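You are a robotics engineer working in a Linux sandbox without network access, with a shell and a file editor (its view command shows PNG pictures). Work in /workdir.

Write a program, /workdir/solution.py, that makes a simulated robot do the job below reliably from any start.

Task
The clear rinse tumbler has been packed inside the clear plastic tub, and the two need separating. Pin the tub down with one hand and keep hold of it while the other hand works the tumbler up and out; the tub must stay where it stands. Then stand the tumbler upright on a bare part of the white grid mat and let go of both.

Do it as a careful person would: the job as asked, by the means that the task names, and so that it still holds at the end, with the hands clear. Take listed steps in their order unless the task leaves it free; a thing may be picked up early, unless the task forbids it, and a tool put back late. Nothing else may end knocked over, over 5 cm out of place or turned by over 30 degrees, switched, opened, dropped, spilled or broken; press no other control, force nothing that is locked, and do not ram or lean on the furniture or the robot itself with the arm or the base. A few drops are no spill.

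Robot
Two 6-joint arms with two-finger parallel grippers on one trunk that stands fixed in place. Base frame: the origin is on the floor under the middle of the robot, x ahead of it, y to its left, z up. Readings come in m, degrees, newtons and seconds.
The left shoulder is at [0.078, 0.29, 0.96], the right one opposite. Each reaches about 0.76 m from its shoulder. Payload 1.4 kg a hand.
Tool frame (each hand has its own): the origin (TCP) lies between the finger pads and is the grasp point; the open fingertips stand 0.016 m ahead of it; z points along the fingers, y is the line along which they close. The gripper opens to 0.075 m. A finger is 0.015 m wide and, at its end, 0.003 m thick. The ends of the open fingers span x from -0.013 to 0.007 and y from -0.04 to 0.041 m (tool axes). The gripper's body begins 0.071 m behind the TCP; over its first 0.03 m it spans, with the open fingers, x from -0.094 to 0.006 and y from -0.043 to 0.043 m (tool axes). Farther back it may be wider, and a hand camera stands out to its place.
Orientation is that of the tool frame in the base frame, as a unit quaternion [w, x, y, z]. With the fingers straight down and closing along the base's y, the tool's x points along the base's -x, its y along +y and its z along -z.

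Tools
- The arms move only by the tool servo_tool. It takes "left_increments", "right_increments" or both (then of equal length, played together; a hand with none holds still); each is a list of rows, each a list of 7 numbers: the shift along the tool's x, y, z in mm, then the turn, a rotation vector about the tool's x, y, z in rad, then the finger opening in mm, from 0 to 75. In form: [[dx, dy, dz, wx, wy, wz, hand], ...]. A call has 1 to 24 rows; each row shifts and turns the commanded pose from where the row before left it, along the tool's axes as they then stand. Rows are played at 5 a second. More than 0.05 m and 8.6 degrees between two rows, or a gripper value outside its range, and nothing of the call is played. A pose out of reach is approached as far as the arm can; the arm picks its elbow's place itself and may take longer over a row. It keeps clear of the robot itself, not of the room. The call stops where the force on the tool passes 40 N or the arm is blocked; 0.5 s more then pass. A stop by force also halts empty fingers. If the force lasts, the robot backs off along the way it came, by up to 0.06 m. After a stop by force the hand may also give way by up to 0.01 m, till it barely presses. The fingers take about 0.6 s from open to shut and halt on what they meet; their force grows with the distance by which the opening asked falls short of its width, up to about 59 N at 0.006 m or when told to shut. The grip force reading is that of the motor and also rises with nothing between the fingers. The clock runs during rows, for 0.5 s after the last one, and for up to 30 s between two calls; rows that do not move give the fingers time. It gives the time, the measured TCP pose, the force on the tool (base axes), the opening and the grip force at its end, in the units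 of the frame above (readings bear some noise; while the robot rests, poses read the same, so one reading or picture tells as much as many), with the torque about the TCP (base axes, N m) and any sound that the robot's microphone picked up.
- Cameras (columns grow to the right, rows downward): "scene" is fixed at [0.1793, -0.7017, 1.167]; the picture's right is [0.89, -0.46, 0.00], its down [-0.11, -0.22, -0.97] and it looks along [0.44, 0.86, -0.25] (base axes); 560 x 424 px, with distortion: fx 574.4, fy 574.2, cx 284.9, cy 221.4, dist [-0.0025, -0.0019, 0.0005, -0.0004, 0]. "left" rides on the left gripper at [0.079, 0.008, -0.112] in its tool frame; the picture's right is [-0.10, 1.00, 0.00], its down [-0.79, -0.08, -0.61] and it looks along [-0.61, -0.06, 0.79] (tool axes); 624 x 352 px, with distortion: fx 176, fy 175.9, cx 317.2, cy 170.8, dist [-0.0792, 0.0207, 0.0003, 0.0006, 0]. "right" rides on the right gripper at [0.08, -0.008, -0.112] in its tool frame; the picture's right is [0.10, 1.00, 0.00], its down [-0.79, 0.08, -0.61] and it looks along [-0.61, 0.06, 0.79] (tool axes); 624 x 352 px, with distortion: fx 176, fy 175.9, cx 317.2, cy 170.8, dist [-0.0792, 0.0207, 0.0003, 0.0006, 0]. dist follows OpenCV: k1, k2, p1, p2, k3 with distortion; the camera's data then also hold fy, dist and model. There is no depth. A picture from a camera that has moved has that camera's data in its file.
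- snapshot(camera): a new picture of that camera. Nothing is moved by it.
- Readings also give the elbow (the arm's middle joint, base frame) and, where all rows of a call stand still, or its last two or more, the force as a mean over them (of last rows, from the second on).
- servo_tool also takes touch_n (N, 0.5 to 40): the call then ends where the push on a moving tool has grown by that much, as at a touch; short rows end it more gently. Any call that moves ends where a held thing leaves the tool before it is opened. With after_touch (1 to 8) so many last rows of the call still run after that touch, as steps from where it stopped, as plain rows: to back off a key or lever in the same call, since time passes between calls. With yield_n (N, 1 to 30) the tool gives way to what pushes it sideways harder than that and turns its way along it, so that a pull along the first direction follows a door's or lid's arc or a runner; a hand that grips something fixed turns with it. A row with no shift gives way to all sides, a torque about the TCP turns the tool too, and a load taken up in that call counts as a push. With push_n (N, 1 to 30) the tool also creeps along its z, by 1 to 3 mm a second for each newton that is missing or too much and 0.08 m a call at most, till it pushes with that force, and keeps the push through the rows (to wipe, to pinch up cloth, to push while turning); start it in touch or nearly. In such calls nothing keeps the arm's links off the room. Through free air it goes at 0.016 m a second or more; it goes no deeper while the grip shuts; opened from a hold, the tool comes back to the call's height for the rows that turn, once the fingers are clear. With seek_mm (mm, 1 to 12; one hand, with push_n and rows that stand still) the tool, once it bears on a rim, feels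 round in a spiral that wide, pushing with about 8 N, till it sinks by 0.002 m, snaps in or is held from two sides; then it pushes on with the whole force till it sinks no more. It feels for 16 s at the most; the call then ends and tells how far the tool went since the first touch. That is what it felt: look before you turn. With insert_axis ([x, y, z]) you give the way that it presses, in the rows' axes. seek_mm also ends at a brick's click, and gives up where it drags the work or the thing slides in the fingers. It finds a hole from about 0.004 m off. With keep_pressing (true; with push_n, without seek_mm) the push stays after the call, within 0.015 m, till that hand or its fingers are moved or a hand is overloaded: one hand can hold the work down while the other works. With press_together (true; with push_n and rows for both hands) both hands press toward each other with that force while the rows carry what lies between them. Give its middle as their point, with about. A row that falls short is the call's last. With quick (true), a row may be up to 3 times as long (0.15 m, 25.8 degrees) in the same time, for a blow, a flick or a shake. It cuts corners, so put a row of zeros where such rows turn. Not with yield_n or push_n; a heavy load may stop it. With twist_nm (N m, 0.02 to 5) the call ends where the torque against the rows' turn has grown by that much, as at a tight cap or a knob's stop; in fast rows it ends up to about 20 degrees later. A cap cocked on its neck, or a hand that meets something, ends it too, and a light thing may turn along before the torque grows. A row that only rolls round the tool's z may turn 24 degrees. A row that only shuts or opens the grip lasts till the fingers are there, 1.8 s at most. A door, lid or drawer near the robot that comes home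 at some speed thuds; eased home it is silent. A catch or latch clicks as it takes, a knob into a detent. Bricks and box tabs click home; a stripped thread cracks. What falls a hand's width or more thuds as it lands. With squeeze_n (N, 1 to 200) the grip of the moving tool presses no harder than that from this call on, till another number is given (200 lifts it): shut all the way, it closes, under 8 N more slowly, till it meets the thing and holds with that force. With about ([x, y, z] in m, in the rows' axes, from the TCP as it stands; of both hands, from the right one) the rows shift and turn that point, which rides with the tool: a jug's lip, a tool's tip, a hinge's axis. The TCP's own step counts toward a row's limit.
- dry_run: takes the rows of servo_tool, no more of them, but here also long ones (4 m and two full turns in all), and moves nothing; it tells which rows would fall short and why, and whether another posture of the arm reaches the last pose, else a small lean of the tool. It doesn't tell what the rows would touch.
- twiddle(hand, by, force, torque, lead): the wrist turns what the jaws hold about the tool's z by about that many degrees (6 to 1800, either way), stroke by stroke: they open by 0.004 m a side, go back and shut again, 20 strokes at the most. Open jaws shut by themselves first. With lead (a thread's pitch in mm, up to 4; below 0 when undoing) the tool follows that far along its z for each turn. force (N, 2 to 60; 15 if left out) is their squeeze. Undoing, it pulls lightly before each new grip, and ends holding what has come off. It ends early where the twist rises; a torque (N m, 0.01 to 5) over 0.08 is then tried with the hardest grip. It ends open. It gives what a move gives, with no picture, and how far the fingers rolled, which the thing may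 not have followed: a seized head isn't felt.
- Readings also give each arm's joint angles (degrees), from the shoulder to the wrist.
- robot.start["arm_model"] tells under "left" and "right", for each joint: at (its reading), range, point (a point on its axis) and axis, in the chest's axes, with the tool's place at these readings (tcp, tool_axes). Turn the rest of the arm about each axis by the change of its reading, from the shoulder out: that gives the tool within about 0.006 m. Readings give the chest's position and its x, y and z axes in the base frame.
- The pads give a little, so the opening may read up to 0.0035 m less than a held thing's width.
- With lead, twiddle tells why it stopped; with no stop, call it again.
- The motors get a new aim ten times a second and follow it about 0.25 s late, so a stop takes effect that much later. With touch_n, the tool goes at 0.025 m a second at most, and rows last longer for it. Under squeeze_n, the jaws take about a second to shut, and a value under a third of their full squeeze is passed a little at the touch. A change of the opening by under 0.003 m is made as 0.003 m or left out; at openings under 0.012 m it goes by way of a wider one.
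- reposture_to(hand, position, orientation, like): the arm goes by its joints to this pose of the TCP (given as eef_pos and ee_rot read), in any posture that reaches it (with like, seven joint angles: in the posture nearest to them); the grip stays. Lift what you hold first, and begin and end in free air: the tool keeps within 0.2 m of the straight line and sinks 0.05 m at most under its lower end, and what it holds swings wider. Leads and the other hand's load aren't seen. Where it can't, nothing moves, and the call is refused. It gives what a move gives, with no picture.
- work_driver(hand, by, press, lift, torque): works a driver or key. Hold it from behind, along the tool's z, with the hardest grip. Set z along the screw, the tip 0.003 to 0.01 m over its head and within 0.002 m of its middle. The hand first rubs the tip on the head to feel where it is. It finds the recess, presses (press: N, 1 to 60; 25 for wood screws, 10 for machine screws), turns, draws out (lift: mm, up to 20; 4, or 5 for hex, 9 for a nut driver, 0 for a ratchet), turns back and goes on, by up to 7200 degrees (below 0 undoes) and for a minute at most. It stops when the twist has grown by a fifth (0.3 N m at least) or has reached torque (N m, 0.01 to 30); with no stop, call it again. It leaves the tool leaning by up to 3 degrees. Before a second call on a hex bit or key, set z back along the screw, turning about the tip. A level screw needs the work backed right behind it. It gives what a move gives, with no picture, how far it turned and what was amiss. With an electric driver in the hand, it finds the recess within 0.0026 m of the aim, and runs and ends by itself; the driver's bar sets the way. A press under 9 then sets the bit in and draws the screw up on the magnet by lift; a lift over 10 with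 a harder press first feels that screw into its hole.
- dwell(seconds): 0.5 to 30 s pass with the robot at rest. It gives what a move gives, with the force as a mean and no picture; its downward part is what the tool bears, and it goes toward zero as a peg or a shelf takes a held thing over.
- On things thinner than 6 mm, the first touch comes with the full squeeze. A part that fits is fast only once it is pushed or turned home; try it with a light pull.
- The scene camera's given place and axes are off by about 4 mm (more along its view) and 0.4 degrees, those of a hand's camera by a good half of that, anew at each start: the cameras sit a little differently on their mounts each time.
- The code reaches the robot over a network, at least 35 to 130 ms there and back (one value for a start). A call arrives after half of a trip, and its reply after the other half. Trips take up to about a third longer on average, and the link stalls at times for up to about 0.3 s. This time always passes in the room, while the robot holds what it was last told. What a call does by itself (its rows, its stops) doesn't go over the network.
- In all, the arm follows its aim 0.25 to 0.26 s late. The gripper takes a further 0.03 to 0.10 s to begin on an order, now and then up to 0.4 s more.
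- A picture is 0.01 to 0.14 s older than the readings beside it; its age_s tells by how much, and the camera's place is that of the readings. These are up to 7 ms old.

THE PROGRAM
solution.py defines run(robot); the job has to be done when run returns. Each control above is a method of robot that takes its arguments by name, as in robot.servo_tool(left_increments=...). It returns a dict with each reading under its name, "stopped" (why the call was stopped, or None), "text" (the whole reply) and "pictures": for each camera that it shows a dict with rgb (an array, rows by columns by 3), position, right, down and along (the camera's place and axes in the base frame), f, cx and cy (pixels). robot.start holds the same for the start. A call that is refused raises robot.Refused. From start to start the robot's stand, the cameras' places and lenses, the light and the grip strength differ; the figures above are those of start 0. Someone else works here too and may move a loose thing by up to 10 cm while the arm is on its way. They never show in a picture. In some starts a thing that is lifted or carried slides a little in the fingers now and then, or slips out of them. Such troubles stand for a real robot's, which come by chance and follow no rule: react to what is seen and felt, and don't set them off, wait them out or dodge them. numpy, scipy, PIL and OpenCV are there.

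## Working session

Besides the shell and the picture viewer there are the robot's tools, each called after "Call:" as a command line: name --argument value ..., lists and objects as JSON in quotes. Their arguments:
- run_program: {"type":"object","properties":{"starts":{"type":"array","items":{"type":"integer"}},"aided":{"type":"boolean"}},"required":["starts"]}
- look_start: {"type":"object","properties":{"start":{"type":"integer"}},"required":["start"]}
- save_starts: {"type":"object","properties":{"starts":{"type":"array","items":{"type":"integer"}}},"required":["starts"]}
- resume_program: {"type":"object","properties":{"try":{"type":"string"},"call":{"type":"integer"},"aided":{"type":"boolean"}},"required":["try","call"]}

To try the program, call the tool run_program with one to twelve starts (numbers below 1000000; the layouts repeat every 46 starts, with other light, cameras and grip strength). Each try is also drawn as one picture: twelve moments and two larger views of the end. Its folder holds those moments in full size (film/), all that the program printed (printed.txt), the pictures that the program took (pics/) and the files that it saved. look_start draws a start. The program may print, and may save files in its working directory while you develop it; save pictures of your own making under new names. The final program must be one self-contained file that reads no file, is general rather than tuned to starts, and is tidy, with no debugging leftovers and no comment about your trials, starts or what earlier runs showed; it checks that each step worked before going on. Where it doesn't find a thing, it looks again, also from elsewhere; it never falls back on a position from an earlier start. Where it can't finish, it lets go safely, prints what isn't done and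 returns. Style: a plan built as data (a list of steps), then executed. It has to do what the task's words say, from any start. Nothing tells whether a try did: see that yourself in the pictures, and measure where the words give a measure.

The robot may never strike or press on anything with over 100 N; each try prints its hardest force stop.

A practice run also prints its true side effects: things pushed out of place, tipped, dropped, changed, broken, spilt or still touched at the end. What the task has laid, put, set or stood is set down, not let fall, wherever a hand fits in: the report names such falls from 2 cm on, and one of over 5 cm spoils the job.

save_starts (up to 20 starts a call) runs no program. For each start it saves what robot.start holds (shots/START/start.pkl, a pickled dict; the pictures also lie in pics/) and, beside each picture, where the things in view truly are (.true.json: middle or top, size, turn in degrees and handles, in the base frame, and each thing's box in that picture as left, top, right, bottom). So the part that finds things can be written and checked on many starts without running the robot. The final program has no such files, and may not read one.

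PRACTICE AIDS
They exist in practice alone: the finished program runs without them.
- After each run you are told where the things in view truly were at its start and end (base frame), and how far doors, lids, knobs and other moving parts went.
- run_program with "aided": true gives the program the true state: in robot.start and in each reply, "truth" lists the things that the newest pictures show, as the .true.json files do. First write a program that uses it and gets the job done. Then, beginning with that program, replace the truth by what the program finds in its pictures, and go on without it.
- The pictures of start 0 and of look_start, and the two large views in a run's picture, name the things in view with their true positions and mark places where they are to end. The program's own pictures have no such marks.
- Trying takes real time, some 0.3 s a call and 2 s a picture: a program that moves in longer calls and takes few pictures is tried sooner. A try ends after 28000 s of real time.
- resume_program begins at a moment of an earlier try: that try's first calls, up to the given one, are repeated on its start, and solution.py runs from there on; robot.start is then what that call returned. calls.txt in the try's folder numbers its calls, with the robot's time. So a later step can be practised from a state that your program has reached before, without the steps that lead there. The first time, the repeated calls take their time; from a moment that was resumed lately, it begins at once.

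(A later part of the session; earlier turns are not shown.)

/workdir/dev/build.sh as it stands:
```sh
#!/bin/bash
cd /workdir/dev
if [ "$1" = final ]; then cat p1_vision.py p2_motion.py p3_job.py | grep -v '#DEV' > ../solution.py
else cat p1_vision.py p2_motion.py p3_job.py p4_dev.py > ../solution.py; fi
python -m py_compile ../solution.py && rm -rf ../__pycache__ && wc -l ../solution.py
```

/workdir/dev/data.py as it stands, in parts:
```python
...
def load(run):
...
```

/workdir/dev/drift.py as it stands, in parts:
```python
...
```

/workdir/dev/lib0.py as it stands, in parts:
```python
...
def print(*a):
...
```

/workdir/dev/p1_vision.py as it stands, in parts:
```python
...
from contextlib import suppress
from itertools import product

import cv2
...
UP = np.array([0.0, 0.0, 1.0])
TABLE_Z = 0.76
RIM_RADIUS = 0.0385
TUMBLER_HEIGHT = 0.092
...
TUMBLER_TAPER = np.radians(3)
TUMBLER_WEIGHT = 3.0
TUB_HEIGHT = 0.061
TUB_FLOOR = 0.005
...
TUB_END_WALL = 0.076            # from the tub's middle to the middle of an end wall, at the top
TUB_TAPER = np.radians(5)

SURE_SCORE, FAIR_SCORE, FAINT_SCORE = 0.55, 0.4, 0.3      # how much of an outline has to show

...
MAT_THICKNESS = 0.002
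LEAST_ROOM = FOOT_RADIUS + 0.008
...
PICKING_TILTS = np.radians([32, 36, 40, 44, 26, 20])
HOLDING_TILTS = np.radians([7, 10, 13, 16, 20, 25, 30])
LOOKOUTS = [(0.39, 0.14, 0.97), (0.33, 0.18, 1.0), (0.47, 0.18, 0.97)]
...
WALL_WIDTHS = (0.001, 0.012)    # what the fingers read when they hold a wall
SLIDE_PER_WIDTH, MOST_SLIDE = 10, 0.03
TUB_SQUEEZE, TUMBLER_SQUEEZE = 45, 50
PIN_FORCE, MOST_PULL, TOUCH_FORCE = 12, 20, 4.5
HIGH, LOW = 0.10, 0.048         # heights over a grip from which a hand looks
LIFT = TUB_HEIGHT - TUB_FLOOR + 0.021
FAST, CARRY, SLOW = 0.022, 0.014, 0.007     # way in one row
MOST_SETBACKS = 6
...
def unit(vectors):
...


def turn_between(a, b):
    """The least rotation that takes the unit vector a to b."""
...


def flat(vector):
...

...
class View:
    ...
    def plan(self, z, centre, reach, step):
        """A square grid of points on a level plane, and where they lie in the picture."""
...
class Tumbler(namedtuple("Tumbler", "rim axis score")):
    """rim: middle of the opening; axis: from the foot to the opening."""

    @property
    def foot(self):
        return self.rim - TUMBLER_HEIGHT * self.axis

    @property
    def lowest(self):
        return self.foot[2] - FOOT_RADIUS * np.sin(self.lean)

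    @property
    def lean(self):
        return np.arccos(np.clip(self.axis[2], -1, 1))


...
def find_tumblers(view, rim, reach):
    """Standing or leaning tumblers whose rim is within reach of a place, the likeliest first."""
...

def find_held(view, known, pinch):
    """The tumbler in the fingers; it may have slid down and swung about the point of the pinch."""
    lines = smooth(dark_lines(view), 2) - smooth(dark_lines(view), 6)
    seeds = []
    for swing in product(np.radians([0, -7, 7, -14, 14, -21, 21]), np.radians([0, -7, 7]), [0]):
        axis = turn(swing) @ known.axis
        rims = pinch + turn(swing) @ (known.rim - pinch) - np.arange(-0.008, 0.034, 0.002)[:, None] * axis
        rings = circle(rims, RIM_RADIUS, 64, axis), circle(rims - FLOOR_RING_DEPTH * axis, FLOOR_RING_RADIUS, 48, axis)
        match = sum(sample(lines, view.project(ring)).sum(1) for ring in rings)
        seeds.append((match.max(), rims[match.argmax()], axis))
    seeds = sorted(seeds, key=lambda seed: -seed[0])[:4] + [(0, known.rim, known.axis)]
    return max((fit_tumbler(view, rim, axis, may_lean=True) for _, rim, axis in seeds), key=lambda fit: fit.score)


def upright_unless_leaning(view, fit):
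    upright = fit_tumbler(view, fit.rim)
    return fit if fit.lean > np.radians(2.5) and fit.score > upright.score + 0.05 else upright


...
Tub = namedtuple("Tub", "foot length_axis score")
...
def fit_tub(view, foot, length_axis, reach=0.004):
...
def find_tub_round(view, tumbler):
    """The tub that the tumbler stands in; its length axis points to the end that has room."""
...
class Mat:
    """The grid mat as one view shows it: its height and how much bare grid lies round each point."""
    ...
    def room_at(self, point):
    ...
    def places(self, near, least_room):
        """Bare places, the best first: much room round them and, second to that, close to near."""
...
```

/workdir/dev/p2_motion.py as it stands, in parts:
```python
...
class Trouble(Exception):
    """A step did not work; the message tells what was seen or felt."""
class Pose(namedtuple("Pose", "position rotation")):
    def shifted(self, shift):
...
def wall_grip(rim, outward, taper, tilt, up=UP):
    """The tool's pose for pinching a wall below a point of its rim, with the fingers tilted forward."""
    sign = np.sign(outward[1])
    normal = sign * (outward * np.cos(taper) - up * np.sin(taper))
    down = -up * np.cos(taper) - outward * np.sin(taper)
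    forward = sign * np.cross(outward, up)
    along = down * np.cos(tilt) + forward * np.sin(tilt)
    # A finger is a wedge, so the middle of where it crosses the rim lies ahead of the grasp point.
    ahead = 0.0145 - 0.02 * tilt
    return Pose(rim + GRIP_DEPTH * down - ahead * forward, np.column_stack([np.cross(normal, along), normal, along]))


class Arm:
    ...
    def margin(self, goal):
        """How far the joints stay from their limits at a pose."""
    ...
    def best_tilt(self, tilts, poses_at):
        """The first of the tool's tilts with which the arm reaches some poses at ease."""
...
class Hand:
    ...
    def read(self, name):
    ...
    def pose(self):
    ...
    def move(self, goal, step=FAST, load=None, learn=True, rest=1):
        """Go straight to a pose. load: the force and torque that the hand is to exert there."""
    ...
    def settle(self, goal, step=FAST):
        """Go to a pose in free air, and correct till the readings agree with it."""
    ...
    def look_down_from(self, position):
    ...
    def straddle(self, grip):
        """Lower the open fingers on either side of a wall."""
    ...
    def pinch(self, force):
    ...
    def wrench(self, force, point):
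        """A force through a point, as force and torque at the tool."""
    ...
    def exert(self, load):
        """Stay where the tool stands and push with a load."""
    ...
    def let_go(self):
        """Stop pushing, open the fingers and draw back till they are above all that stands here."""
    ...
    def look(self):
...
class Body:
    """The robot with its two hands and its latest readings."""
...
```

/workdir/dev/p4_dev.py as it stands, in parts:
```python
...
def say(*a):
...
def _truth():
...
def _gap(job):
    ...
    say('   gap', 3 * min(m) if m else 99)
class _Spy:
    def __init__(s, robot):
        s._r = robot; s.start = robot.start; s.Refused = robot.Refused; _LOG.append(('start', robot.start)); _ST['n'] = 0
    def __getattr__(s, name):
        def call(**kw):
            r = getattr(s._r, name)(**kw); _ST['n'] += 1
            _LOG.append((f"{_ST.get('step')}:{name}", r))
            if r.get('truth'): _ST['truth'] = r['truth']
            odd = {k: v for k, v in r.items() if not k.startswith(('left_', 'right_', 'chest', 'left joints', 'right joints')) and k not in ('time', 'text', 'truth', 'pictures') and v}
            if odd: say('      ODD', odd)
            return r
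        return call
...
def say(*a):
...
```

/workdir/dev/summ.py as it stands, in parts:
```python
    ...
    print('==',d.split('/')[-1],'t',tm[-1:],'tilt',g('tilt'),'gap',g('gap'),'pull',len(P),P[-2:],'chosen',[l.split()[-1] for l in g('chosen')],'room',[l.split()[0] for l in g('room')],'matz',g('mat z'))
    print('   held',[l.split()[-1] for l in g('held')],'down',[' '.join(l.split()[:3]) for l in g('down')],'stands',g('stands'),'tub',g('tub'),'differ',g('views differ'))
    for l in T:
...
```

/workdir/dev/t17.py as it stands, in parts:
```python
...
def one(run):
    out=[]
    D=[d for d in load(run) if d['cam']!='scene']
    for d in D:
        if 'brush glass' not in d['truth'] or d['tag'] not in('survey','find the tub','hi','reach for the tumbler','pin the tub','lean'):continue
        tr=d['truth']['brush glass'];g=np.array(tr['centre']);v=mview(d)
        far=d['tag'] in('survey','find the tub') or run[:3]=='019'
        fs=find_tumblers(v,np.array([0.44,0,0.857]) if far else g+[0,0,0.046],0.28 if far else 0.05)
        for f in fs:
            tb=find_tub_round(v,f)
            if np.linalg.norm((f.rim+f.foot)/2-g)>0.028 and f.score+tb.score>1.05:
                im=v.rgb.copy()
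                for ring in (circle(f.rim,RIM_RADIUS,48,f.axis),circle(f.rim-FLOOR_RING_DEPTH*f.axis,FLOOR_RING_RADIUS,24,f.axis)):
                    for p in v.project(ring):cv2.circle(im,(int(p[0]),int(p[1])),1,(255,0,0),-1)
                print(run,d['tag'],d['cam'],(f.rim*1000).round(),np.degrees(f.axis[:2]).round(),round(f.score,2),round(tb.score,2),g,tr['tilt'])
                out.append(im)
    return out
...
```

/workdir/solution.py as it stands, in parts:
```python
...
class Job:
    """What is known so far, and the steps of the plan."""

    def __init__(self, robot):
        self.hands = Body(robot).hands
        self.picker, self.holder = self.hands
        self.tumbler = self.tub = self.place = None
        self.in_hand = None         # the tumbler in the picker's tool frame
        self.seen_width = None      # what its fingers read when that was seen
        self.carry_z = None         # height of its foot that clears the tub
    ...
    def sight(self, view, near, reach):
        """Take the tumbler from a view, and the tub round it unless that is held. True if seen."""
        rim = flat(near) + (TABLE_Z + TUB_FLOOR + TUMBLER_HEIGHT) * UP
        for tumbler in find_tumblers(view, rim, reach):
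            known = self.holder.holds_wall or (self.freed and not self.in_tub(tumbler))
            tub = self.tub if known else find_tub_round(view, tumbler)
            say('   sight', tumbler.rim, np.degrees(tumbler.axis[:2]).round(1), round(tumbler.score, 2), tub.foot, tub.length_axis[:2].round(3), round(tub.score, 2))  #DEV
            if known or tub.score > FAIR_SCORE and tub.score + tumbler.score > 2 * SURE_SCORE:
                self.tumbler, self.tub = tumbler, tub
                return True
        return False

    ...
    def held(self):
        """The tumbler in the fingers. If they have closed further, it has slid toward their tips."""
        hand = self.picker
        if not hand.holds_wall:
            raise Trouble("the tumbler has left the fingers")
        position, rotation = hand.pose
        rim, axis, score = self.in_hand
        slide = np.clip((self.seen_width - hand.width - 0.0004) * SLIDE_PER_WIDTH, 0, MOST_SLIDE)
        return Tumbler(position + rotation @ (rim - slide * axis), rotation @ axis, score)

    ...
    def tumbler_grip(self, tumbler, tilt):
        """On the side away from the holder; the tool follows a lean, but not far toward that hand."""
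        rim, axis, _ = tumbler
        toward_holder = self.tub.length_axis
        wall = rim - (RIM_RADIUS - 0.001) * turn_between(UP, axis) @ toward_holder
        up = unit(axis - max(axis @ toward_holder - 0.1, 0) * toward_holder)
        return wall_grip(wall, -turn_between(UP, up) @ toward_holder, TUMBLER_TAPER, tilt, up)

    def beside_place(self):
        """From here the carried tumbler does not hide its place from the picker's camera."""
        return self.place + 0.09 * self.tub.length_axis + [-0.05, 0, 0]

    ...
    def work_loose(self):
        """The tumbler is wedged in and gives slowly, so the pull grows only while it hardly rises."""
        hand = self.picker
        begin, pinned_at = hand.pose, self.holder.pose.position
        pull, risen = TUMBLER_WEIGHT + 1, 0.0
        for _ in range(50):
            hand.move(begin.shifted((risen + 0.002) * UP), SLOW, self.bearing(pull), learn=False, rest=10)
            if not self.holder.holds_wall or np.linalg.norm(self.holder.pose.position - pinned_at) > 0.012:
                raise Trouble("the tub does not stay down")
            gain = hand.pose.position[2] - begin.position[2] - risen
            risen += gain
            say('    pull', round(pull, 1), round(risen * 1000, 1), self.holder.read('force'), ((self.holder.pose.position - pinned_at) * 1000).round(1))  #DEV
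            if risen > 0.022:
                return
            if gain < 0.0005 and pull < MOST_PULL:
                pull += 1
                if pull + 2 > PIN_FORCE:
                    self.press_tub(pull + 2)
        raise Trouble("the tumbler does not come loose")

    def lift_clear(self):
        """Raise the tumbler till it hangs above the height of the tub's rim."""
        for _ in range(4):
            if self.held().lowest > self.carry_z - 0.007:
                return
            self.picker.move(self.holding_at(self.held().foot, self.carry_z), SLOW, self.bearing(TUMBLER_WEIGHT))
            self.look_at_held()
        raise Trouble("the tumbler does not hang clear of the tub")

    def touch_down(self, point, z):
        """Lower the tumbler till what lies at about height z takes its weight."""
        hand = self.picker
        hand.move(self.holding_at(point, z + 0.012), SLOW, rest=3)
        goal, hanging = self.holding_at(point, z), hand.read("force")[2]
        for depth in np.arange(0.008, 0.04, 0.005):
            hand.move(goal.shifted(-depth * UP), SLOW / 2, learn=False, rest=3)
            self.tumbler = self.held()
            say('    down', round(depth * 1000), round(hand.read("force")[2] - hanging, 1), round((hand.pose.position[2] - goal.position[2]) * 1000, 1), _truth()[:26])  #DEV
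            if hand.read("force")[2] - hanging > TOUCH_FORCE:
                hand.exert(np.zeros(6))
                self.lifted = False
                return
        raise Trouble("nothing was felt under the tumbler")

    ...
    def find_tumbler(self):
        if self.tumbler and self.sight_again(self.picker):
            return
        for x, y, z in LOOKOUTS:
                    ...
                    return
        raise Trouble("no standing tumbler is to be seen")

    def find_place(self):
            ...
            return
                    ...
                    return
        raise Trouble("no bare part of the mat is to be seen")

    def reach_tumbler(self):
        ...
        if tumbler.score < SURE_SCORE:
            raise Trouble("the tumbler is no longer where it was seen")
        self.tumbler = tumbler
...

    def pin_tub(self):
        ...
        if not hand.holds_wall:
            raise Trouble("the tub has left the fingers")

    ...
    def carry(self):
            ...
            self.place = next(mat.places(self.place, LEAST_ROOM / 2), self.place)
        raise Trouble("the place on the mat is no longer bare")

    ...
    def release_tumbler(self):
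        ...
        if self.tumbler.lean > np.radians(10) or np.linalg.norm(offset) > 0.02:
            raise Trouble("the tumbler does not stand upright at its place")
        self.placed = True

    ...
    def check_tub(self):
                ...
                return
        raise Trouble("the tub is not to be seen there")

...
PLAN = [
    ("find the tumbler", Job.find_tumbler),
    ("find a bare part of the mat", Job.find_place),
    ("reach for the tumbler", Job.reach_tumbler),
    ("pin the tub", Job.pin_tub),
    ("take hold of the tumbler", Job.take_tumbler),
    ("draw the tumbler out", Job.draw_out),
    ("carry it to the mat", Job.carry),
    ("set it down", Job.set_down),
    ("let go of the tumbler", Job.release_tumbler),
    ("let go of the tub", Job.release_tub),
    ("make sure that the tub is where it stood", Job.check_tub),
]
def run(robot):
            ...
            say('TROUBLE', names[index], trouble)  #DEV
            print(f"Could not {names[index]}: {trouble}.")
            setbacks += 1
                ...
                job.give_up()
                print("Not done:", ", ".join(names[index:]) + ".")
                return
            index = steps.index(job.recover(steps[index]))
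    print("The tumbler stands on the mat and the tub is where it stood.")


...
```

```bash
cd /workdir/dev; git init -q . 2>/dev/null; git add p*.py build.sh; git -c user.name=d -c user.email=d@d commit -qm before; cat > p3_job.py <<'EOF'


# ---------------------------------------------------------------------------------- the job

class Job:
    """What is known so far, and the steps of the plan."""

    def __init__(self, robot):
        self.hands = Body(robot).hands
        self.picker, self.holder = self.hands
        self.tumbler = self.tub = self.place = None
        self.grip = None            # the picker's pose, from the foot of the upright tumbler
        self.carry_z = None         # height of that foot which clears the tub
        self.freed = False          # the tumbler has been out of the tub
        self.lifted = False         # it hangs in the picker's fingers
        self.placed = False         # it has been seen to stand on the mat

    # Seeing and feeling

    def in_tub(self, tumbler):
        return np.linalg.norm(flat(tumbler.foot - self.tub.foot)) < 0.06

    def sight(self, view, near, reach):
        """Take the tumbler from a view, and the tub round it unless that is held. True if seen."""
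        rim = flat(near) + (TABLE_Z + TUB_FLOOR + TUMBLER_HEIGHT) * UP
        for tumbler in find_tumblers(view, rim, reach):
            known = self.holder.holds_wall or (self.freed and not self.in_tub(tumbler))
            tub = self.tub if known else find_tub_round(view, tumbler)
            say('   sight', tumbler.rim, np.degrees(tumbler.axis[:2]).round(1), round(tumbler.score, 2), tub.foot, tub.length_axis[:2].round(3), round(tub.score, 2))  #DEV
            if known or tub.score > FAIR_SCORE and tub.score + tumbler.score > 2 * SURE_SCORE:
                self.tumbler, self.tub = tumbler, tub
                return True
        return False

    def sight_again(self):
        view = self.picker.look()
        return any(self.sight(view, self.tumbler.rim, reach) for reach in (0.04, 0.18))

    def sight_closely(self, hand):
        """Every view puts things a little elsewhere: measure the tumbler and take the free tub along."""
        found = find_tumblers(hand.look(), self.tumbler.rim, 0.03)
        if not found:
            raise Trouble("the tumbler is no longer where it was seen")
        say('   close', found[0].rim, np.degrees(found[0].axis[:2]).round(1), round(found[0].score, 2), ((found[0].rim - self.tumbler.rim) * 1000).round(1))  #DEV
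        if not self.holder.holds_wall:
            self.tub = self.tub._replace(foot=self.tub.foot + found[0].rim - self.tumbler.rim)
        self.tumbler = found[0]

    def sag(self):
        """How far the tumbler has slid down: the nearer to their tips it is, the more the fingers shut."""
        if not self.picker.holds_wall:
            raise Trouble("the tumbler has left the fingers")
        return np.interp(self.picker.width, SAG_WIDTHS, SAGS)

    def held(self):
        foot = self.picker.pose.position - self.grip.position - self.sag() * UP
        return Tumbler.standing_at(foot)

    # Poses

    def tub_grip(self):
        rim = self.tub.foot + TUB_END_WALL * self.tub.length_axis + TUB_HEIGHT * UP

        def poses_at(tilt):
            return [wall_grip(rim + rise * UP, self.tub.length_axis, TUB_TAPER, tilt) for rise in (0, HIGH)]

        return poses_at(self.holder.arm.best_tilt(HOLDING_TILTS, poses_at))[0]

    def tumbler_grip(self, tumbler, tilt):
        """On the side away from the holder; the tool follows a lean, but not far toward that hand."""
        rim, axis, _ = tumbler
        toward_holder = self.tub.length_axis
        wall = rim - (RIM_RADIUS - 0.001) * turn_between(UP, axis) @ toward_holder
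        up = unit(axis - max(axis @ toward_holder - 0.1, 0) * toward_holder)
        return wall_grip(wall, -turn_between(UP, up) @ toward_holder, TUMBLER_TAPER, tilt, up)

    def beside_place(self):
        """From here the carried tumbler does not hide its place from the picker's camera."""
        return self.place + 0.09 * self.tub.length_axis + [-0.05, 0, 0]

    def picker_tilt(self):
        stations = [self.tumbler, Tumbler.standing_at(self.beside_place()), Tumbler.standing_at(self.place)]
        return self.picker.arm.best_tilt(PICKING_TILTS, lambda tilt: [
            self.tumbler_grip(tumbler, tilt).shifted(rise * UP)
            for tumbler in stations for rise in (0, LIFT + max(SAGS))])

    def holding_at(self, point, z):
        """The picker's pose that holds the tumbler over a point, with its foot at height z."""
        return self.grip.shifted(flat(point) + (z + self.sag()) * UP)

    # Parts of steps

    def hover_over_tumbler(self):
        """Bring the picker high over its grip, following the tumbler if that has been moved."""
        for _ in range(4):
            if not self.holder.holds_wall:
                self.holder.move(self.tub_grip().shifted(0.1 * self.tub.length_axis + HIGH * UP))
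            aimed = self.tumbler
            self.picker.move(self.tumbler_grip(aimed, self.picker_tilt()).shifted(HIGH * UP))
            if not self.sight_again():
                break
            if np.linalg.norm(self.tumbler.rim - aimed.rim) < 0.025:
                return
        raise Trouble("the tumbler is no longer to be seen")

    def press_tub(self, force):
        self.holder.exert(self.holder.wrench(-force * UP, self.tub.foot))

    def bearing(self, force):
        return self.picker.wrench(force * UP, self.held().rim)

    def work_loose(self):
        """The tumbler is wedged in and gives slowly, so the pull grows only while it hardly rises."""
        hand = self.picker
        begin, pinned_at = hand.pose, self.holder.pose.position
        pull, risen = TUMBLER_WEIGHT + 1, 0.0
        for _ in range(50):
            hand.move(begin.shifted((risen + 0.002) * UP), SLOW, self.bearing(pull), learn=False, rest=10)
            if not self.holder.holds_wall or np.linalg.norm(self.holder.pose.position - pinned_at) > 0.012:
                raise Trouble("the tub does not stay down")
            if self.sag() > 0.02:
                raise Trouble("the fingers have slid up to the tumbler's rim")
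            gain = hand.pose.position[2] - begin.position[2] - risen
            risen += gain
            say('    pull', round(pull, 1), round(risen * 1000, 1), self.holder.read('force'), ((self.holder.pose.position - pinned_at) * 1000).round(1))  #DEV
            if risen - self.sag() > 0.022:
                return
            if gain < 0.0005 and pull < MOST_PULL:
                pull += 1
                if pull + 2 > PIN_FORCE:
                    self.press_tub(pull + 2)
        raise Trouble("the tumbler does not come loose")

    def lift_clear(self):
        """Raise the tumbler till it hangs higher than the tub's rim."""
        for _ in range(4):
            foot = self.held().foot
            if foot[2] > self.carry_z - 0.006:
                return
            self.picker.move(self.holding_at(foot, self.carry_z), SLOW, self.bearing(TUMBLER_WEIGHT))
        raise Trouble("the tumbler does not hang clear of the tub")

    def touch_down(self, point, z):
        """Lower the tumbler till what lies at about height z takes its weight."""
        hand = self.picker
        hand.move(self.holding_at(point, z + 0.015), SLOW, rest=3)
        goal, hanging = self.holding_at(point, z), hand.read("force")[2]
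        for depth in np.arange(0.003, 0.08, 0.005):
            hand.move(goal.shifted(-depth * UP), SLOW / 2, learn=False, rest=3)
            self.tumbler = self.held()
            held_up_by = hand.pose.position[2] - goal.position[2] + depth
            say('    down', round(depth * 1000), round(hand.read("force")[2] - hanging, 1), round(held_up_by * 1000, 1), _truth()[:26])  #DEV
            if hand.read("force")[2] - hanging > TOUCH_FORCE and held_up_by > 0.005:
                hand.exert(np.zeros(6))
                self.lifted = False
                return
        raise Trouble("nothing was felt under the tumbler")

    # Steps

    def find_tumbler(self):
        if self.tumbler and self.sight_again():
            return
        for x, y, z in LOOKOUTS:
            for hand in (self.picker, self.holder):
                if hand.holds_wall:
                    continue
                if self.sight(hand.look_down_from([x, hand.sign * y, z]), [x + 0.05, 0], 0.28):
                    return
        raise Trouble("no standing tumbler is to be seen")

    def find_place(self):
        if self.place is not None:
            return
        self.picker, self.holder = self.hands[::1 if self.tub.length_axis[1] < 0 else -1]
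        hand = self.picker
        for x, y, z in LOOKOUTS:
            view = hand.look_down_from([x, hand.sign * y, z])
            mat = Mat(view, np.array([x + 0.15, hand.sign * y, TABLE_Z + MAT_THICKNESS]), 0.25)
            place = next(mat.places(self.tumbler.rim, LEAST_ROOM / 2), None)
            for _ in range(3):
                say('   place', place)  #DEV
                if place is None:
                    break
                mat = Mat(hand.look_down_from(place + [-0.04, 0, 0.15]), place, 0.15)
                seen_from, place = place, next(mat.places(self.tumbler.rim, LEAST_ROOM), None)
                if place is not None and np.linalg.norm(flat(place - seen_from)) < 0.04:
                    self.place = place
                    say('   chosen', place, round(mat.room_at(place), 4))  #DEV
                    return
        raise Trouble("no bare part of the mat is to be seen")

    def reach_tumbler(self):
        hand = self.picker
        self.hover_over_tumbler()
        tilt = self.picker_tilt()
        say('   tilt', np.degrees(tilt).round())  #DEV
        hand.move(self.tumbler_grip(self.tumbler, tilt).shifted(LOW * UP))
        self.sight_closely(hand)
        hand.straddle(self.tumbler_grip(self.tumbler, tilt))
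        self.grip = self.tumbler_grip(Tumbler.standing_at(np.zeros(3)), tilt)
        self.carry_z = self.tumbler.lowest + LIFT

    def pin_tub(self):
        hand = self.holder
        if not self.in_tub(self.tumbler):
            return
        if not hand.holds_wall:
            hand.move(self.tub_grip().shifted(HIGH * UP))
            self.sight_closely(hand)
            hand.settle(self.tub_grip().shifted(LOW * UP))
            hand.straddle(self.tub_grip())
            hand.pinch(TUB_SQUEEZE)
        self.press_tub(PIN_FORCE)
        if not hand.holds_wall:
            raise Trouble("the tub has left the fingers")

    def take_tumbler(self):
        self.picker.pinch(TUMBLER_SQUEEZE)
        _gap(self)  #DEV

    def draw_out(self):
        hand = self.picker
        begin = hand.pose
        if self.in_tub(self.tumbler):
            self.work_loose()
        self.lifted = True
        hand.move(begin.shifted(0.05 * UP), SLOW, self.bearing(TUMBLER_WEIGHT))
        self.lift_clear()
        self.freed = True

    def carry(self):
        hand = self.picker
        for _ in range(3):
            self.lift_clear()
            _inject(self, 'over tub')  #DEV
            hand.move(self.holding_at(self.beside_place(), self.carry_z), CARRY)
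            _inject(self, 'beside')  #DEV
            self.tumbler = self.held()
            mat = Mat(hand.look(), self.place, 0.15)
            say('   room', round(mat.room_at(self.place), 4), round(mat.z, 4), next(mat.places(self.place, 0.01), None))  #DEV
            if mat.room_at(self.place) > LEAST_ROOM:
                hand.move(self.holding_at(self.place, self.carry_z), CARRY)
                _inject(self, 'over place')  #DEV
                self.tumbler = self.held()
                return
            self.place = next(mat.places(self.place, LEAST_ROOM / 2), self.place)
        raise Trouble("the place on the mat is no longer bare")

    def set_down(self):
        self.picker.move(self.holding_at(self.place, self.place[2] + 0.035), CARRY)
        mat = Mat(self.picker.look(), self.place, 0.1)
        say('   mat z', round(mat.z, 4), round(self.place[2], 4))  #DEV
        self.touch_down(self.place, mat.z if abs(mat.z - self.place[2]) < 0.012 else self.place[2])

    def release_tumbler(self):
        self.picker.let_go()
        self.find_tumbler()
        offset = self.tumbler.rim - TUMBLER_HEIGHT * UP - self.place
        say('   stands', (offset * 1000).round(1), np.degrees(self.tumbler.lean).round(1))  #DEV
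        if self.tumbler.lean > np.radians(10) or np.linalg.norm(offset) > 0.02:
            raise Trouble("the tumbler does not stand upright at its place")
        self.placed = True

    def release_tub(self):
        self.holder.let_go()

    def check_tub(self):
        hand = self.holder
        for rise in (HIGH, HIGH + 0.03, HIGH + 0.06):
            hand.move(self.tub_grip().shifted(rise * UP))
            tub = fit_tub(hand.look(), self.tub.foot, self.tub.length_axis, 0.008)
            say('   tub', ((tub.foot - self.tub.foot) * 1000).round(1), round(tub.score, 2))  #DEV
            if tub.score > FAIR_SCORE:
                return
        raise Trouble("the tub is not to be seen there")

    # Setbacks

    def recover(self, step):
        """Bring the hands into a known state after a step has failed; gives the step to go on with."""
        if self.placed:
            return step
        if self.lifted and self.picker.holds_wall:
            return Job.carry
        self.lifted = False
        with suppress(Trouble):
            self.picker.let_go()
        if not self.holder.holds_wall:
            with suppress(Trouble):
                self.holder.let_go()
        return Job.find_tumbler

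    def give_up(self):
        if self.lifted and self.picker.holds_wall:
            with suppress(Trouble):
                self.lift_clear()
                self.picker.move(self.holding_at(self.place, self.carry_z), CARRY)
            with suppress(Trouble):
                self.touch_down(self.held().foot, self.place[2])
        for hand in (self.picker, self.holder):
            with suppress(Trouble):
                hand.let_go()


PLAN = [
    ("find the tumbler", Job.find_tumbler),
    ("find a bare part of the mat", Job.find_place),
    ("reach for the tumbler", Job.reach_tumbler),
    ("pin the tub", Job.pin_tub),
    ("take hold of the tumbler", Job.take_tumbler),
    ("draw the tumbler out", Job.draw_out),
    ("carry it to the mat", Job.carry),
    ("set it down", Job.set_down),
    ("let go of the tumbler", Job.release_tumbler),
    ("let go of the tub", Job.release_tub),
    ("make sure that the tub is where it stood", Job.check_tub),
]


def run(robot):
    job = Job(robot)
    names, steps = zip(*PLAN)
    index = setbacks = 0
    while index < len(PLAN):
        say('STEP', names[index])  #DEV
        try:
            steps[index](job)
            index += 1
        except Trouble as trouble:
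            say('TROUBLE', names[index], trouble)  #DEV
            print(f"Could not {names[index]}: {trouble}.")
            setbacks += 1
            if setbacks > MOST_SETBACKS:
                job.give_up()
                print("Not done:", ", ".join(names[index:]) + ".")
                return
            index = steps.index(job.recover(steps[index]))
    print("The tumbler stands on the mat and the tub is where it stood.")
EOF
python - <<'EOF'
p='p1_vision.py'; s=open(p).read()
a=s.index("def find_held"); b=s.index("def upright_unless_leaning")
s=s[:a]+s[b:]
s=s.replace("from itertools import product\n","")
s=s.replace("SURE_SCORE, FAIR_SCORE, FAINT_SCORE = 0.55, 0.4, 0.3      # how","SURE_SCORE, FAIR_SCORE = 0.55, 0.4      # how")
s=s.replace("SLIDE_PER_WIDTH, MOST_SLIDE = 10, 0.03\n","SAG_WIDTHS = (0.0028, 0.0045, 0.005)        # what they read as the tumbler slides to their tips,\nSAGS = (0.04, 0.012, 0.0)                   # and how much lower its foot hangs then\n")
s=s.replace('''    """rim: middle of the opening; axis: from the foot to the opening."""

''','''    """rim: middle of the opening; axis: from the foot to the opening."""

    @classmethod
    def standing_at(cls, foot):
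        return cls(foot + TUMBLER_HEIGHT * UP, UP, 1.0)

''')
open(p,'w').write(s)
p='p2_motion.py'; s=open(p).read()
s=s.replace("ahead = 0.0145 - 0.02 * tilt","ahead = 0.0105 - 0.011 * tilt")
open(p,'w').write(s)
p='p4_dev.py'; s=open(p).read()
s=s.replace("class _Spy:",'''_INJ = []
def _inject(job, where):
    if _INJ and _INJ[0][0] == where:
        _INJ.pop(0)[1](job)
class _Spy:''')
open(p,'w').write(s)
p='summ.py'; s=open(p).read()
s=s.replace("""'   held',[l.split()[-1] for l in g('held')],""","""'   close',[l.split('] ',2)[-1] for l in g('close')],""").replace(""",'differ',g('views differ')""","")
open(p,'w').write(s)
EOF
grep -n "FAINT\|SURE_SCORE," p*.py; ./build.sh; cat > t29.py <<'EOF'
import sys;sys.path.insert(0,'/workdir');import pickle,numpy as np,solution as S
st=pickle.load(open('/workdir/runs/027_start138/log.pkl','rb'))[0][1]
class R: start=st
j=S.Job(R)
for tx,ty in((.395,-.03),(.445,-.03),(.495,-.03),(.51,-.03),(.445,.02),(.445,-.08)):
    j.tub=S.Tub(np.array([tx,ty,.76]),np.array([0,-1.,0]),1);j.tumbler=S.Tumbler.standing_at(np.array([tx,ty+.025,.765]));j.place=np.array([tx+.122,ty+.198,.762])
    t=j.picker_tilt();print(tx,ty,np.degrees(t).round(),[[round(float(np.degrees(j.picker.arm.margin(j.tumbler_grip(S.Tumbler.standing_at(f),t).shifted(r*S.UP))))) for r in(0,.117)] for f in(j.tumbler.foot,j.beside_place(),j.place)],np.degrees(np.arcsin(j.tub_grip().rotation[0,2])).round())
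EOF
python t29.py; rm -rf ../__pycache__
```

```text
p1_vision.py:34:SURE_SCORE, FAIR_SCORE = 0.55, 0.4      # how much of an outline has to show
1107 ../solution.py
0.395 -0.03 32.0 [[66, 43], [68, 47], [72, 48]] 7.0
0.445 -0.03 32.0 [[66, 41], [67, 44], [66, 42]] 7.0
0.495 -0.03 32.0 [[61, 37], [61, 36], [57, 31]] 10.0
0.51 -0.03 36.0 [[66, 42], [66, 42], [62, 37]] 10.0
0.445 0.02 32.0 [[68, 46], [71, 47], [67, 43]] 7.0
0.445 -0.08 32.0 [[59, 35], [63, 39], [64, 40]] 7.0bash: git: command not found
bash: git: command not found
```

Call:
run_program --starts '[127,132,134,137,138,139]' --aided true

```text
start 127: the program ran to its end; ended at 104 s after 58 calls; force stops 0; side effects: none; picture: runs/028_start127/film.png
truly, at the start (base frame, m): box for scraps middle [0.445, -0.03, 0.79], turned 90.0 degrees; brush glass middle [0.445, -0.005, 0.811], turned 90.0 degrees; grid mat middle [0.654, 0.049, 0.761], turned 90.0 degrees; lid middle [0.37, -0.27, 0.773], turned 90.0 degrees; lid of the pale pink ink cube middle [0.603, 0.26, 0.778], turned 102.0 degrees; pale pink ink cube middle [0.603, 0.26, 0.772], turned 102.0 degrees; sealed pack of lily dies middle [0.613, 0.296, 0.762], turned 86.0 degrees
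truly, at the end (base frame, m): box for scraps middle [0.452, -0.032, 0.79], turned 88.0 degrees; brush glass middle [0.568, 0.165, 0.808], turned 77.0 degrees; grid mat middle [0.654, 0.049, 0.761], turned 90.0 degrees; lid of the pale pink ink cube middle [0.603, 0.26, 0.778], turned 102.0 degrees; pale pink ink cube middle [0.603, 0.26, 0.772], turned 102.0 degrees; sealed pack of lily dies middle [0.613, 0.296, 0.762], turned 86.0 degrees; lid middle [0.37, -0.27, 0.773], turned 90.0 degrees; oblong acrylic block middle [0.688, 0.152, 0.767], turned 82.0 degrees; solid lily stamp middle [0.655, 0.328, 0.763], turned 22.0 degrees; lid of the blush ink cube middle [0.646, -0.207, 0.776], turned 60.0 degrees; blush ink cube middle [0.646, -0.207, 0.77], turned 60.0 degrees; lily shading stamp middle [0.722, 0.32, 0.775], turned -66.0 degrees; square acrylic block middle [0.721, 0.32, 0.768], turned 114.0 degrees; long border stamp middle [0.762, 0.206, 0.765], turned 62.0 degrees; sheet of card with two stamped lilies middle [0.686, -0.005, 0.762], its own corners [[0.824, -0.115, 0.762], [0.827, 0.101, 0.762], [0.548, 0.105, 0.762], [0.544, -0.11, 0.762]], 100% lying open; bud cluster stamp middle [0.782, 0.193, 0.764], turned 62.0 degrees
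truly, parts that move: lid of the clear case of red inks turns from 0 (shut) to 150 (open) degrees: -0 at the start, -0 to -0 on the way, -0 at the end; clear door of the stamping platform turns from 0 (shut) to 170 (open) degrees: -0.3 at the start, -0.3 to -0.3 on the way, -0.3 at the end
The tumbler stands on the mat and the tub is where it stood.

start 132: the program ran to its end; ended at 103 s after 58 calls; force stops 0; side effects: none; picture: runs/028_start132/film.png
truly, at the start (base frame, m): box for scraps middle [0.445, -0.03, 0.79], turned 90.0 degrees; brush glass middle [0.445, -0.005, 0.811], turned 90.0 degrees; grid mat middle [0.654, 0.05, 0.761], turned 90.0 degrees; lid middle [0.37, -0.27, 0.773], turned 90.0 degrees; lid of the blush ink cube middle [0.646, -0.206, 0.776], turned 60.0 degrees; blush ink cube middle [0.646, -0.206, 0.77], turned 60.0 degrees; bar magnet middle [0.492, -0.461, 0.769], turned 90.0 degrees; lid of the pale pink ink cube middle [0.603, 0.26, 0.778], turned 102.0 degrees
truly, at the end (base frame, m): box for scraps middle [0.443, -0.034, 0.79], turned 92.0 degrees; brush glass middle [0.569, 0.167, 0.808], turned 92.0 degrees; grid mat middle [0.654, 0.05, 0.761], turned 90.0 degrees; lid of the pale pink ink cube middle [0.603, 0.26, 0.778], turned 102.0 degrees; pale pink ink cube middle [0.603, 0.26, 0.772], turned 102.0 degrees; sealed pack of lily dies middle [0.613, 0.297, 0.762], turned 86.0 degrees; lid middle [0.37, -0.27, 0.773], turned 90.0 degrees; oblong acrylic block middle [0.688, 0.152, 0.767], turned 83.0 degrees; solid lily stamp middle [0.655, 0.328, 0.763], turned 22.0 degrees; lid of the blush ink cube middle [0.646, -0.206, 0.776], turned 60.0 degrees; blush ink cube middle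 [0.646, -0.206, 0.77], turned 60.0 degrees; lily shading stamp middle [0.721, 0.32, 0.775], turned -66.0 degrees; square acrylic block middle [0.721, 0.32, 0.768], turned 114.0 degrees; long border stamp middle [0.762, 0.206, 0.765], turned 62.0 degrees; bud cluster stamp middle [0.782, 0.193, 0.764], turned 62.0 degrees; short border stamp middle [0.78, 0.162, 0.764], turned 152.0 degrees
truly, parts that move: lid of the clear case of red inks turns from 0 (shut) to 150 (open) degrees: -0 at the start, -0 to -0 on the way, -0 at the end; clear door of the stamping platform turns from 0 (shut) to 170 (open) degrees: -0.3 at the start, -0.3 to -0.3 on the way, -0.3 at the end
The tumbler stands on the mat and the tub is where it stood.

start 134: the program ran to its end; ended at 107 s after 58 calls; force stops 0; side effects: none; picture: runs/028_start134/film.png
truly, at the start (base frame, m): box for scraps middle [0.445, -0.03, 0.79], turned 90.0 degrees; brush glass middle [0.445, -0.005, 0.811], turned 90.0 degrees; grid mat middle [0.654, 0.05, 0.761], turned 90.0 degrees; lid middle [0.37, -0.27, 0.773], turned 90.0 degrees; lid of the blush ink cube middle [0.646, -0.206, 0.776], turned 60.0 degrees; blush ink cube middle [0.646, -0.206, 0.77], turned 60.0 degrees; bar magnet middle [0.492, -0.461, 0.769], turned 90.0 degrees; lid of the pale pink ink cube middle [0.603, 0.26, 0.778], turned 102.0 degrees
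truly, at the end (base frame, m): box for scraps middle [0.444, -0.029, 0.79], turned 92.0 degrees; brush glass middle [0.561, 0.168, 0.808], turned 90.0 degrees; grid mat middle [0.654, 0.05, 0.761], turned 90.0 degrees; lid of the pale pink ink cube middle [0.603, 0.26, 0.778], turned 102.0 degrees; pale pink ink cube middle [0.603, 0.26, 0.772], turned 102.0 degrees; sealed pack of lily dies middle [0.613, 0.297, 0.762], turned 86.0 degrees; lid middle [0.37, -0.27, 0.773], turned 90.0 degrees; oblong acrylic block middle [0.688, 0.152, 0.767], turned 83.0 degrees; solid lily stamp middle [0.655, 0.328, 0.763], turned 22.0 degrees; lid of the blush ink cube middle [0.646, -0.206, 0.776], turned 60.0 degrees; blush ink cube middle [0.646, -0.206, 0.77], turned 60.0 degrees; lily shading stamp middle [0.721, 0.32, 0.775], turned -66.0 degrees; square acrylic block middle [0.721, 0.32, 0.768], turned 114.0 degrees; long border stamp middle [0.762, 0.206, 0.765], turned 62.0 degrees; bud cluster stamp middle [0.782, 0.193, 0.764], turned 62.0 degrees; sheet of card with two stamped lilies middle [0.686, -0.004, 0.762], its own corners [[0.824, -0.115, 0.762], [0.827, 0.101, 0.762], [0.548, 0.106, 0.762], [0.544, -0.11, 0.762]], 100% lying open
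truly, parts that move: lid of the clear case of red inks turns from 0 (shut) to 150 (open) degrees: -0 at the start, -0 to -0 on the way, -0 at the end; clear door of the stamping platform turns from 0 (shut) to 170 (open) degrees: -0.3 at the start, -0.3 to -0.3 on the way, -0.3 at the end
The tumbler stands on the mat and the tub is where it stood.

start 137: the program ran to its end; ended at 98 s after 56 calls; force stops 0; side effects: none; picture: runs/028_start137/film.png
truly, at the start (base frame, m): box for scraps middle [0.445, -0.03, 0.79], turned 90.0 degrees; brush glass middle [0.445, -0.005, 0.811], turned 90.0 degrees; grid mat middle [0.654, 0.05, 0.761], turned 90.0 degrees; lid middle [0.37, -0.27, 0.773], turned 90.0 degrees; lid of the pale pink ink cube middle [0.603, 0.26, 0.778], turned 102.0 degrees; pale pink ink cube middle [0.603, 0.26, 0.772], turned 102.0 degrees
truly, at the end (base frame, m): box for scraps middle [0.445, -0.029, 0.79], turned 91.0 degrees; brush glass middle [0.566, 0.167, 0.808], turned 77.0 degrees; grid mat middle [0.654, 0.05, 0.761], turned 90.0 degrees; lid of the pale pink ink cube middle [0.603, 0.26, 0.778], turned 102.0 degrees; pale pink ink cube middle [0.603, 0.26, 0.772], turned 102.0 degrees; sealed pack of lily dies middle [0.613, 0.297, 0.762], turned 86.0 degrees; lid middle [0.37, -0.27, 0.773], turned 90.0 degrees; oblong acrylic block middle [0.688, 0.152, 0.767], turned 83.0 degrees; solid lily stamp middle [0.655, 0.328, 0.763], turned 22.0 degrees; lid of the blush ink cube middle [0.646, -0.206, 0.776], turned 60.0 degrees; blush ink cube middle [0.646, -0.206, 0.77], turned 60.0 degrees; lily shading stamp middle [0.721, 0.32, 0.775], turned -66.0 degrees; square acrylic block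 middle [0.721, 0.32, 0.768], turned 114.0 degrees; long border stamp middle [0.762, 0.206, 0.765], turned 62.0 degrees; sheet of card with two stamped lilies middle [0.686, -0.004, 0.762], its own corners [[0.824, -0.115, 0.762], [0.827, 0.101, 0.762], [0.548, 0.106, 0.762], [0.544, -0.11, 0.762]], 100% lying open; bud cluster stamp middle [0.782, 0.193, 0.764], turned 62.0 degrees
truly, parts that move: lid of the clear case of red inks turns from 0 (shut) to 150 (open) degrees: -0 at the start, -0 to -0 on the way, -0 at the end
The tumbler stands on the mat and the tub is where it stood.

start 138: the program ran to its end; ended at 138 s after 90 calls; force stops 0; side effects: none; picture: runs/028_start138/film.png
truly, at the start (base frame, m): box for scraps middle [0.495, -0.03, 0.79], turned 90.0 degrees; brush glass middle [0.495, -0.005, 0.811], turned 90.0 degrees; grid mat middle [0.704, 0.049, 0.761], turned 90.0 degrees; lid middle [0.42, -0.27, 0.773], turned 90.0 degrees
truly, at the end (base frame, m): box for scraps middle [0.496, -0.032, 0.79], turned 90.0 degrees; brush glass middle [0.575, 0.069, 0.808], turned 90.0 degrees; grid mat middle [0.704, 0.049, 0.761], turned 90.0 degrees; lid middle [0.42, -0.27, 0.773], turned 90.0 degrees; lid of the pale pink ink cube middle [0.653, 0.26, 0.778], turned 102.0 degrees; pale pink ink cube middle [0.653, 0.26, 0.772], turned 102.0 degrees; oblong acrylic block middle [0.738, 0.152, 0.767], turned 82.0 degrees; lid of the blush ink cube middle [0.696, -0.207, 0.776], turned 60.0 degrees; sheet of card with two stamped lilies middle [0.736, -0.005, 0.762], its own corners [[0.874, -0.115, 0.762], [0.877, 0.101, 0.762], [0.598, 0.105, 0.762], [0.594, -0.11, 0.762]], 100% lying open; sealed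 pack of lily dies middle [0.663, 0.296, 0.762], turned 86.0 degrees; blush ink cube middle [0.696, -0.207, 0.77], turned 60.0 degrees; solid lily stamp middle [0.705, 0.328, 0.763], turned 22.0 degrees; lid of the clear case of red inks middle [0.739, -0.231, 0.781], turned to -0.0 degrees (shut 0.0, open 150.0); clear case of red inks middle [0.731, -0.226, 0.766], turned 60.0 degrees; long border stamp middle [0.812, 0.206, 0.765], turned 62.0 degrees; short border stamp middle [0.83, 0.162, 0.764], turned 152.0 degrees
truly, parts that move: lid of the clear case of red inks turns from 0 (shut) to 150 (open) degrees: -0 at the start, -0 to -0 on the way, -0 at the end; clear door of the stamping platform turns from 0 (shut) to 170 (open) degrees: -0.3 at the start, -0.3 to -0.3 on the way, -0.3 at the end
Could not find a bare part of the mat: the left hand cannot reach [0.586 0.184 0.909].
Could not find a bare part of the mat: the left hand cannot reach [0.592 0.162 0.91 ].
Could not pin the tub: the right hand met something above the wall.
Could not carry it to the mat: the left hand cannot reach [0.628 0.203 0.91 ].
Could not carry it to the mat: the left hand cannot reach [0.628 0.203 0.91 ].
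Could not carry it to the mat: the left hand cannot reach [0.628 0.203 0.91 ].
Could not carry it to the mat: the left hand cannot reach [0.628 0.203 0.91 ].
Not done: carry it to the mat, set it down, let go of the tumbler, let go of the tub, make sure that the tub is where it stood.

start 139: the program ran to its end; ended at 94 s after 55 calls; force stops 0; side effects: none; picture: runs/028_start139/film.png
truly, at the start (base frame, m): box for scraps middle [0.395, -0.03, 0.79], turned 90.0 degrees; brush glass middle [0.395, -0.005, 0.811], turned 90.0 degrees; grid mat middle [0.604, 0.049, 0.761], turned 90.0 degrees; lid middle [0.32, -0.27, 0.773], turned 90.0 degrees; lid of the pale pink ink cube middle [0.553, 0.26, 0.778], turned 102.0 degrees; pale pink ink cube middle [0.553, 0.26, 0.772], turned 102.0 degrees; sealed pack of lily dies middle [0.563, 0.296, 0.762], turned 86.0 degrees; oblong acrylic block middle [0.638, 0.152, 0.767], turned 82.0 degrees; lid of the blush ink cube middle [0.596, -0.207, 0.776], turned 60.0 degrees; blush ink cube middle [0.596, -0.207, 0.77], turned 60.0 degrees; solid lily stamp middle [0.605, 0.328, 0.763], turned 22.0 degrees; sheet of card with two stamped lilies middle [0.636, -0.005, 0.762], its own corners [[0.774, -0.115, 0.762], [0.777, 0.101, 0.762], [0.498, 0.105, 0.762], [0.494, -0.11, 0.762]], 100% lying open
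truly, at the end (base frame, m): box for scraps middle [0.394, -0.03, 0.79], turned 91.0 degrees; brush glass middle [0.505, 0.17, 0.808], turned 84.0 degrees; grid mat middle [0.604, 0.049, 0.761], turned 90.0 degrees; lid of the pale pink ink cube middle [0.553, 0.26, 0.778], turned 102.0 degrees; pale pink ink cube middle [0.553, 0.26, 0.772], turned 102.0 degrees; lid middle [0.32, -0.27, 0.773], turned 90.0 degrees; sealed pack of lily dies middle [0.563, 0.296, 0.762], turned 86.0 degrees; oblong acrylic block middle [0.638, 0.152, 0.767], turned 82.0 degrees; solid lily stamp middle [0.605, 0.328, 0.763], turned 22.0 degrees; lid of the blush ink cube middle [0.596, -0.207, 0.776], turned 60.0 degrees; blush ink cube middle [0.596, -0.207, 0.77], turned 60.0 degrees; lily shading stamp middle [0.672, 0.32, 0.775], turned -66.0 degrees; square acrylic block middle [0.671, 0.32, 0.768], turned 114.0 degrees; long border stamp middle [0.712, 0.206, 0.765], turned 62.0 degrees; sheet of card with two stamped lilies middle [0.636, -0.005, 0.762], its own corners [[0.774, -0.115, 0.762], [0.777, 0.101, 0.762], [0.498, 0.105, 0.762], [0.494, -0.11, 0.762]], 100% lying open; lid of the clear case of red inks middle [0.639, -0.231, 0.781], turned to -0.0 degrees (shut 0.0, open 150.0)
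truly, parts that move: lid of the clear case of red inks turns from 0 (shut) to 150 (open) degrees: -0 at the start, -0 to -0 on the way, -0 at the end; clear door of the stamping platform turns from 0 (shut) to 170 (open) degrees: -0.3 at the start, -0.3 to -0.3 on the way, -0.3 at the end
The tumbler stands on the mat and the tub is where it stood.
```

```bash
cd /workdir; mkdir -p dev/bak; cp dev/p[1-4]*.py dev/bak/; python dev/summ.py 028 | cut -c1-330; python dev/slide.py 028; python dev/drift.py 028 | cut -c1-400
```

```text
== 028_start127 t [104.2] tilt [32.0] gap [54] pull 12 [[7.0, 16.0], [7.0, 31.1]] chosen [0.0583] room [0.0585] matz [0.7583 0.7566]
   close [0.93 [-0.7 0.4 -1.8], 0.78 [3. -2.4 5.1]] down [3 -0.1 0.9, 8 2.2 4.9, 13 3.4 9.7, 18 6.2 14.5] stands [[3.7 -4.5 -2.4] 0.0] tub [[4. -4. 0.] 0.61]
== 028_start132 t [103.2] tilt [32.0] gap [48] pull 13 [[6.0, 15.4], [6.0, 22.8]] chosen [0.0602] room [0.055] matz [0.7726 0.7692]
   close [1.01 [-0.9 -0.9 -0.8], 0.87 [-3. 13.1 -2.7]] down [3 -0.4 0.1, 8 2.1 3.9, 13 5.7 8.6] stands [[5.6 -2.5 3.] 3.3] tub [[-4. -4. 0.] 0.74]
== 028_start134 t [106.3] tilt [32.0] gap [48] pull 13 [[6.0, 14.3], [6.0, 23.4]] chosen [0.0585] room [0.0597] matz [0.7623 0.7614]
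   close [0.78 [0.4 0.3 -1.1], 0.8 [-4.3 -2.8 2.9]] down [3 1.1 0.4, 8 0.2 1.3, 13 2.4 6.2, 18 5.9 10.8] stands [[1. -4.4 -0.5] 3.0] tub [[-4. 0. 0.] 0.71]
== 028_start137 t [98.0] tilt [32.0] gap [39] pull 12 [[7.0, 11.2], [7.0, 22.0]] chosen [0.06] room [0.054] matz [0.7719 0.7698]
   close [0.96 [-1.1 -0.8 -1.4], 0.87 [8.4 9.7 -7.6]] down [3 0.2 3.5, 8 3.7 6.1, 13 5.5 10.7] stands [[5.8 -5.3 3.7] 4.7] tub [[-2. 0. 0.] 0.72]
== 028_start138 t [137.7] tilt [32.0, 32.0] gap [99] pull 11 [[6.0, 15.8], [6.0, 23.3]] chosen [0.0588] room [0.0289, 0.0525, 0.0562, 0.0555, 0.0562] matz []
   close [0.9 [9.1 -4.9 9.8], 0.88 [-15.5 10.3 2.6], 0.92 [-0.2 -1. -0.9], 0.82 [-11.1 -4.1 15.3]] down [3 0.3 -0.4, 8 2.8 3.9, 13 6.5 8.7] stands [] tub []
   TROUBLE find a bare part of the mat the left hand cannot reach [0.586 0.184 0.909]
   TROUBLE find a bare part of the mat the left hand cannot reach [0.592 0.162 0.91]
   TROUBLE pin the tub the right hand met something above the wall
   TROUBLE carry it to the mat the left hand cannot reach [0.628 0.203 0.91]
   TROUBLE carry it to the mat the left hand cannot reach [0.628 0.203 0.91]
   TROUBLE carry it to the mat the left hand cannot reach [0.628 0.203 0.91]
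   TROUBLE carry it to the mat the left hand cannot reach [0.628 0.203 0.91]
== 028_start139 t [94.0] tilt [32.0] gap [39] pull 11 [[6.0, 16.5], [6.0, 26.2]] chosen [0.0585] room [0.0497] matz [0.768 0.7649]
   close [0.89 [-1. -1.5 -0.8], 0.75 [1. 4.3 -1.9]] down [3 0.1 0.6, 8 3.1 3.6, 13 4.9 8.5] stands [[-9.1 0.9 -2.6] 0.0] tub [[-3.5 -1. 0.] 0.74]
028 127 ta@33.4:18/w5.9/t6/z6 dr@36.7:20/w5.5/t5/z8 dr@69.5:23/w5.1/t6/z52
028 132 ta@32.6:36/w5.9/t3/z6 dr@38.7:39/w5.9/t2/z9 dr@69.5:39/w5.6/t3/z26 se@85.8:38/w5.3/t3/z1
028 134 ta@31.9:25/w6.0/t3/z5
028 137 ta@30.4:34/w6.0/t5/z6 dr@33.6:37/w5.3/t5/z7 se@78.9:39/w4.8/t4/z4
028 138 ! ! ! ta@72.6:12/w5.6/t15/z10 dr@75.8:12/w5.2/t15/z11 dr@107.5:25/w5.2/t2/z79 ca@111.3:15/w5.2/t3/z89 ! ca@112.5:26/w5.2/t2/z73 ! ! ! ca@118.3:23/w5.2/t2/z25 ca@126.9:23/w26.3/t1/z0 ca@128.9:56/w26.3/t1/z0 ca@130.5:115/w26.3/t1/z0
028 139 ta@29.4:33/w5.7/t4/z5
127 pin/r-pinch[6,0,0,-4,0] take/l-pinch[8,0,0,-6,0] draw/l-move[8,0,0,-4,0] draw/l-move[6,-1,1,-3,1] let/r-move[7,-2,0,-1,0]
132 pin/r-pinch[-1,-3,0,1,0]
134 pin/r-pinch[-3,3,0,3,0] take/l-pinch[-2,2,0,1,0]
137 take/l-pinch[2,0,0,-3,0] draw/l-move[1,0,0,-1,0] draw/l-move[-1,0,0,0,0]
138 reach/l-move[2,-1,0,-2,0] carry/l-move[1,-3,0,-1,0]
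139 
```

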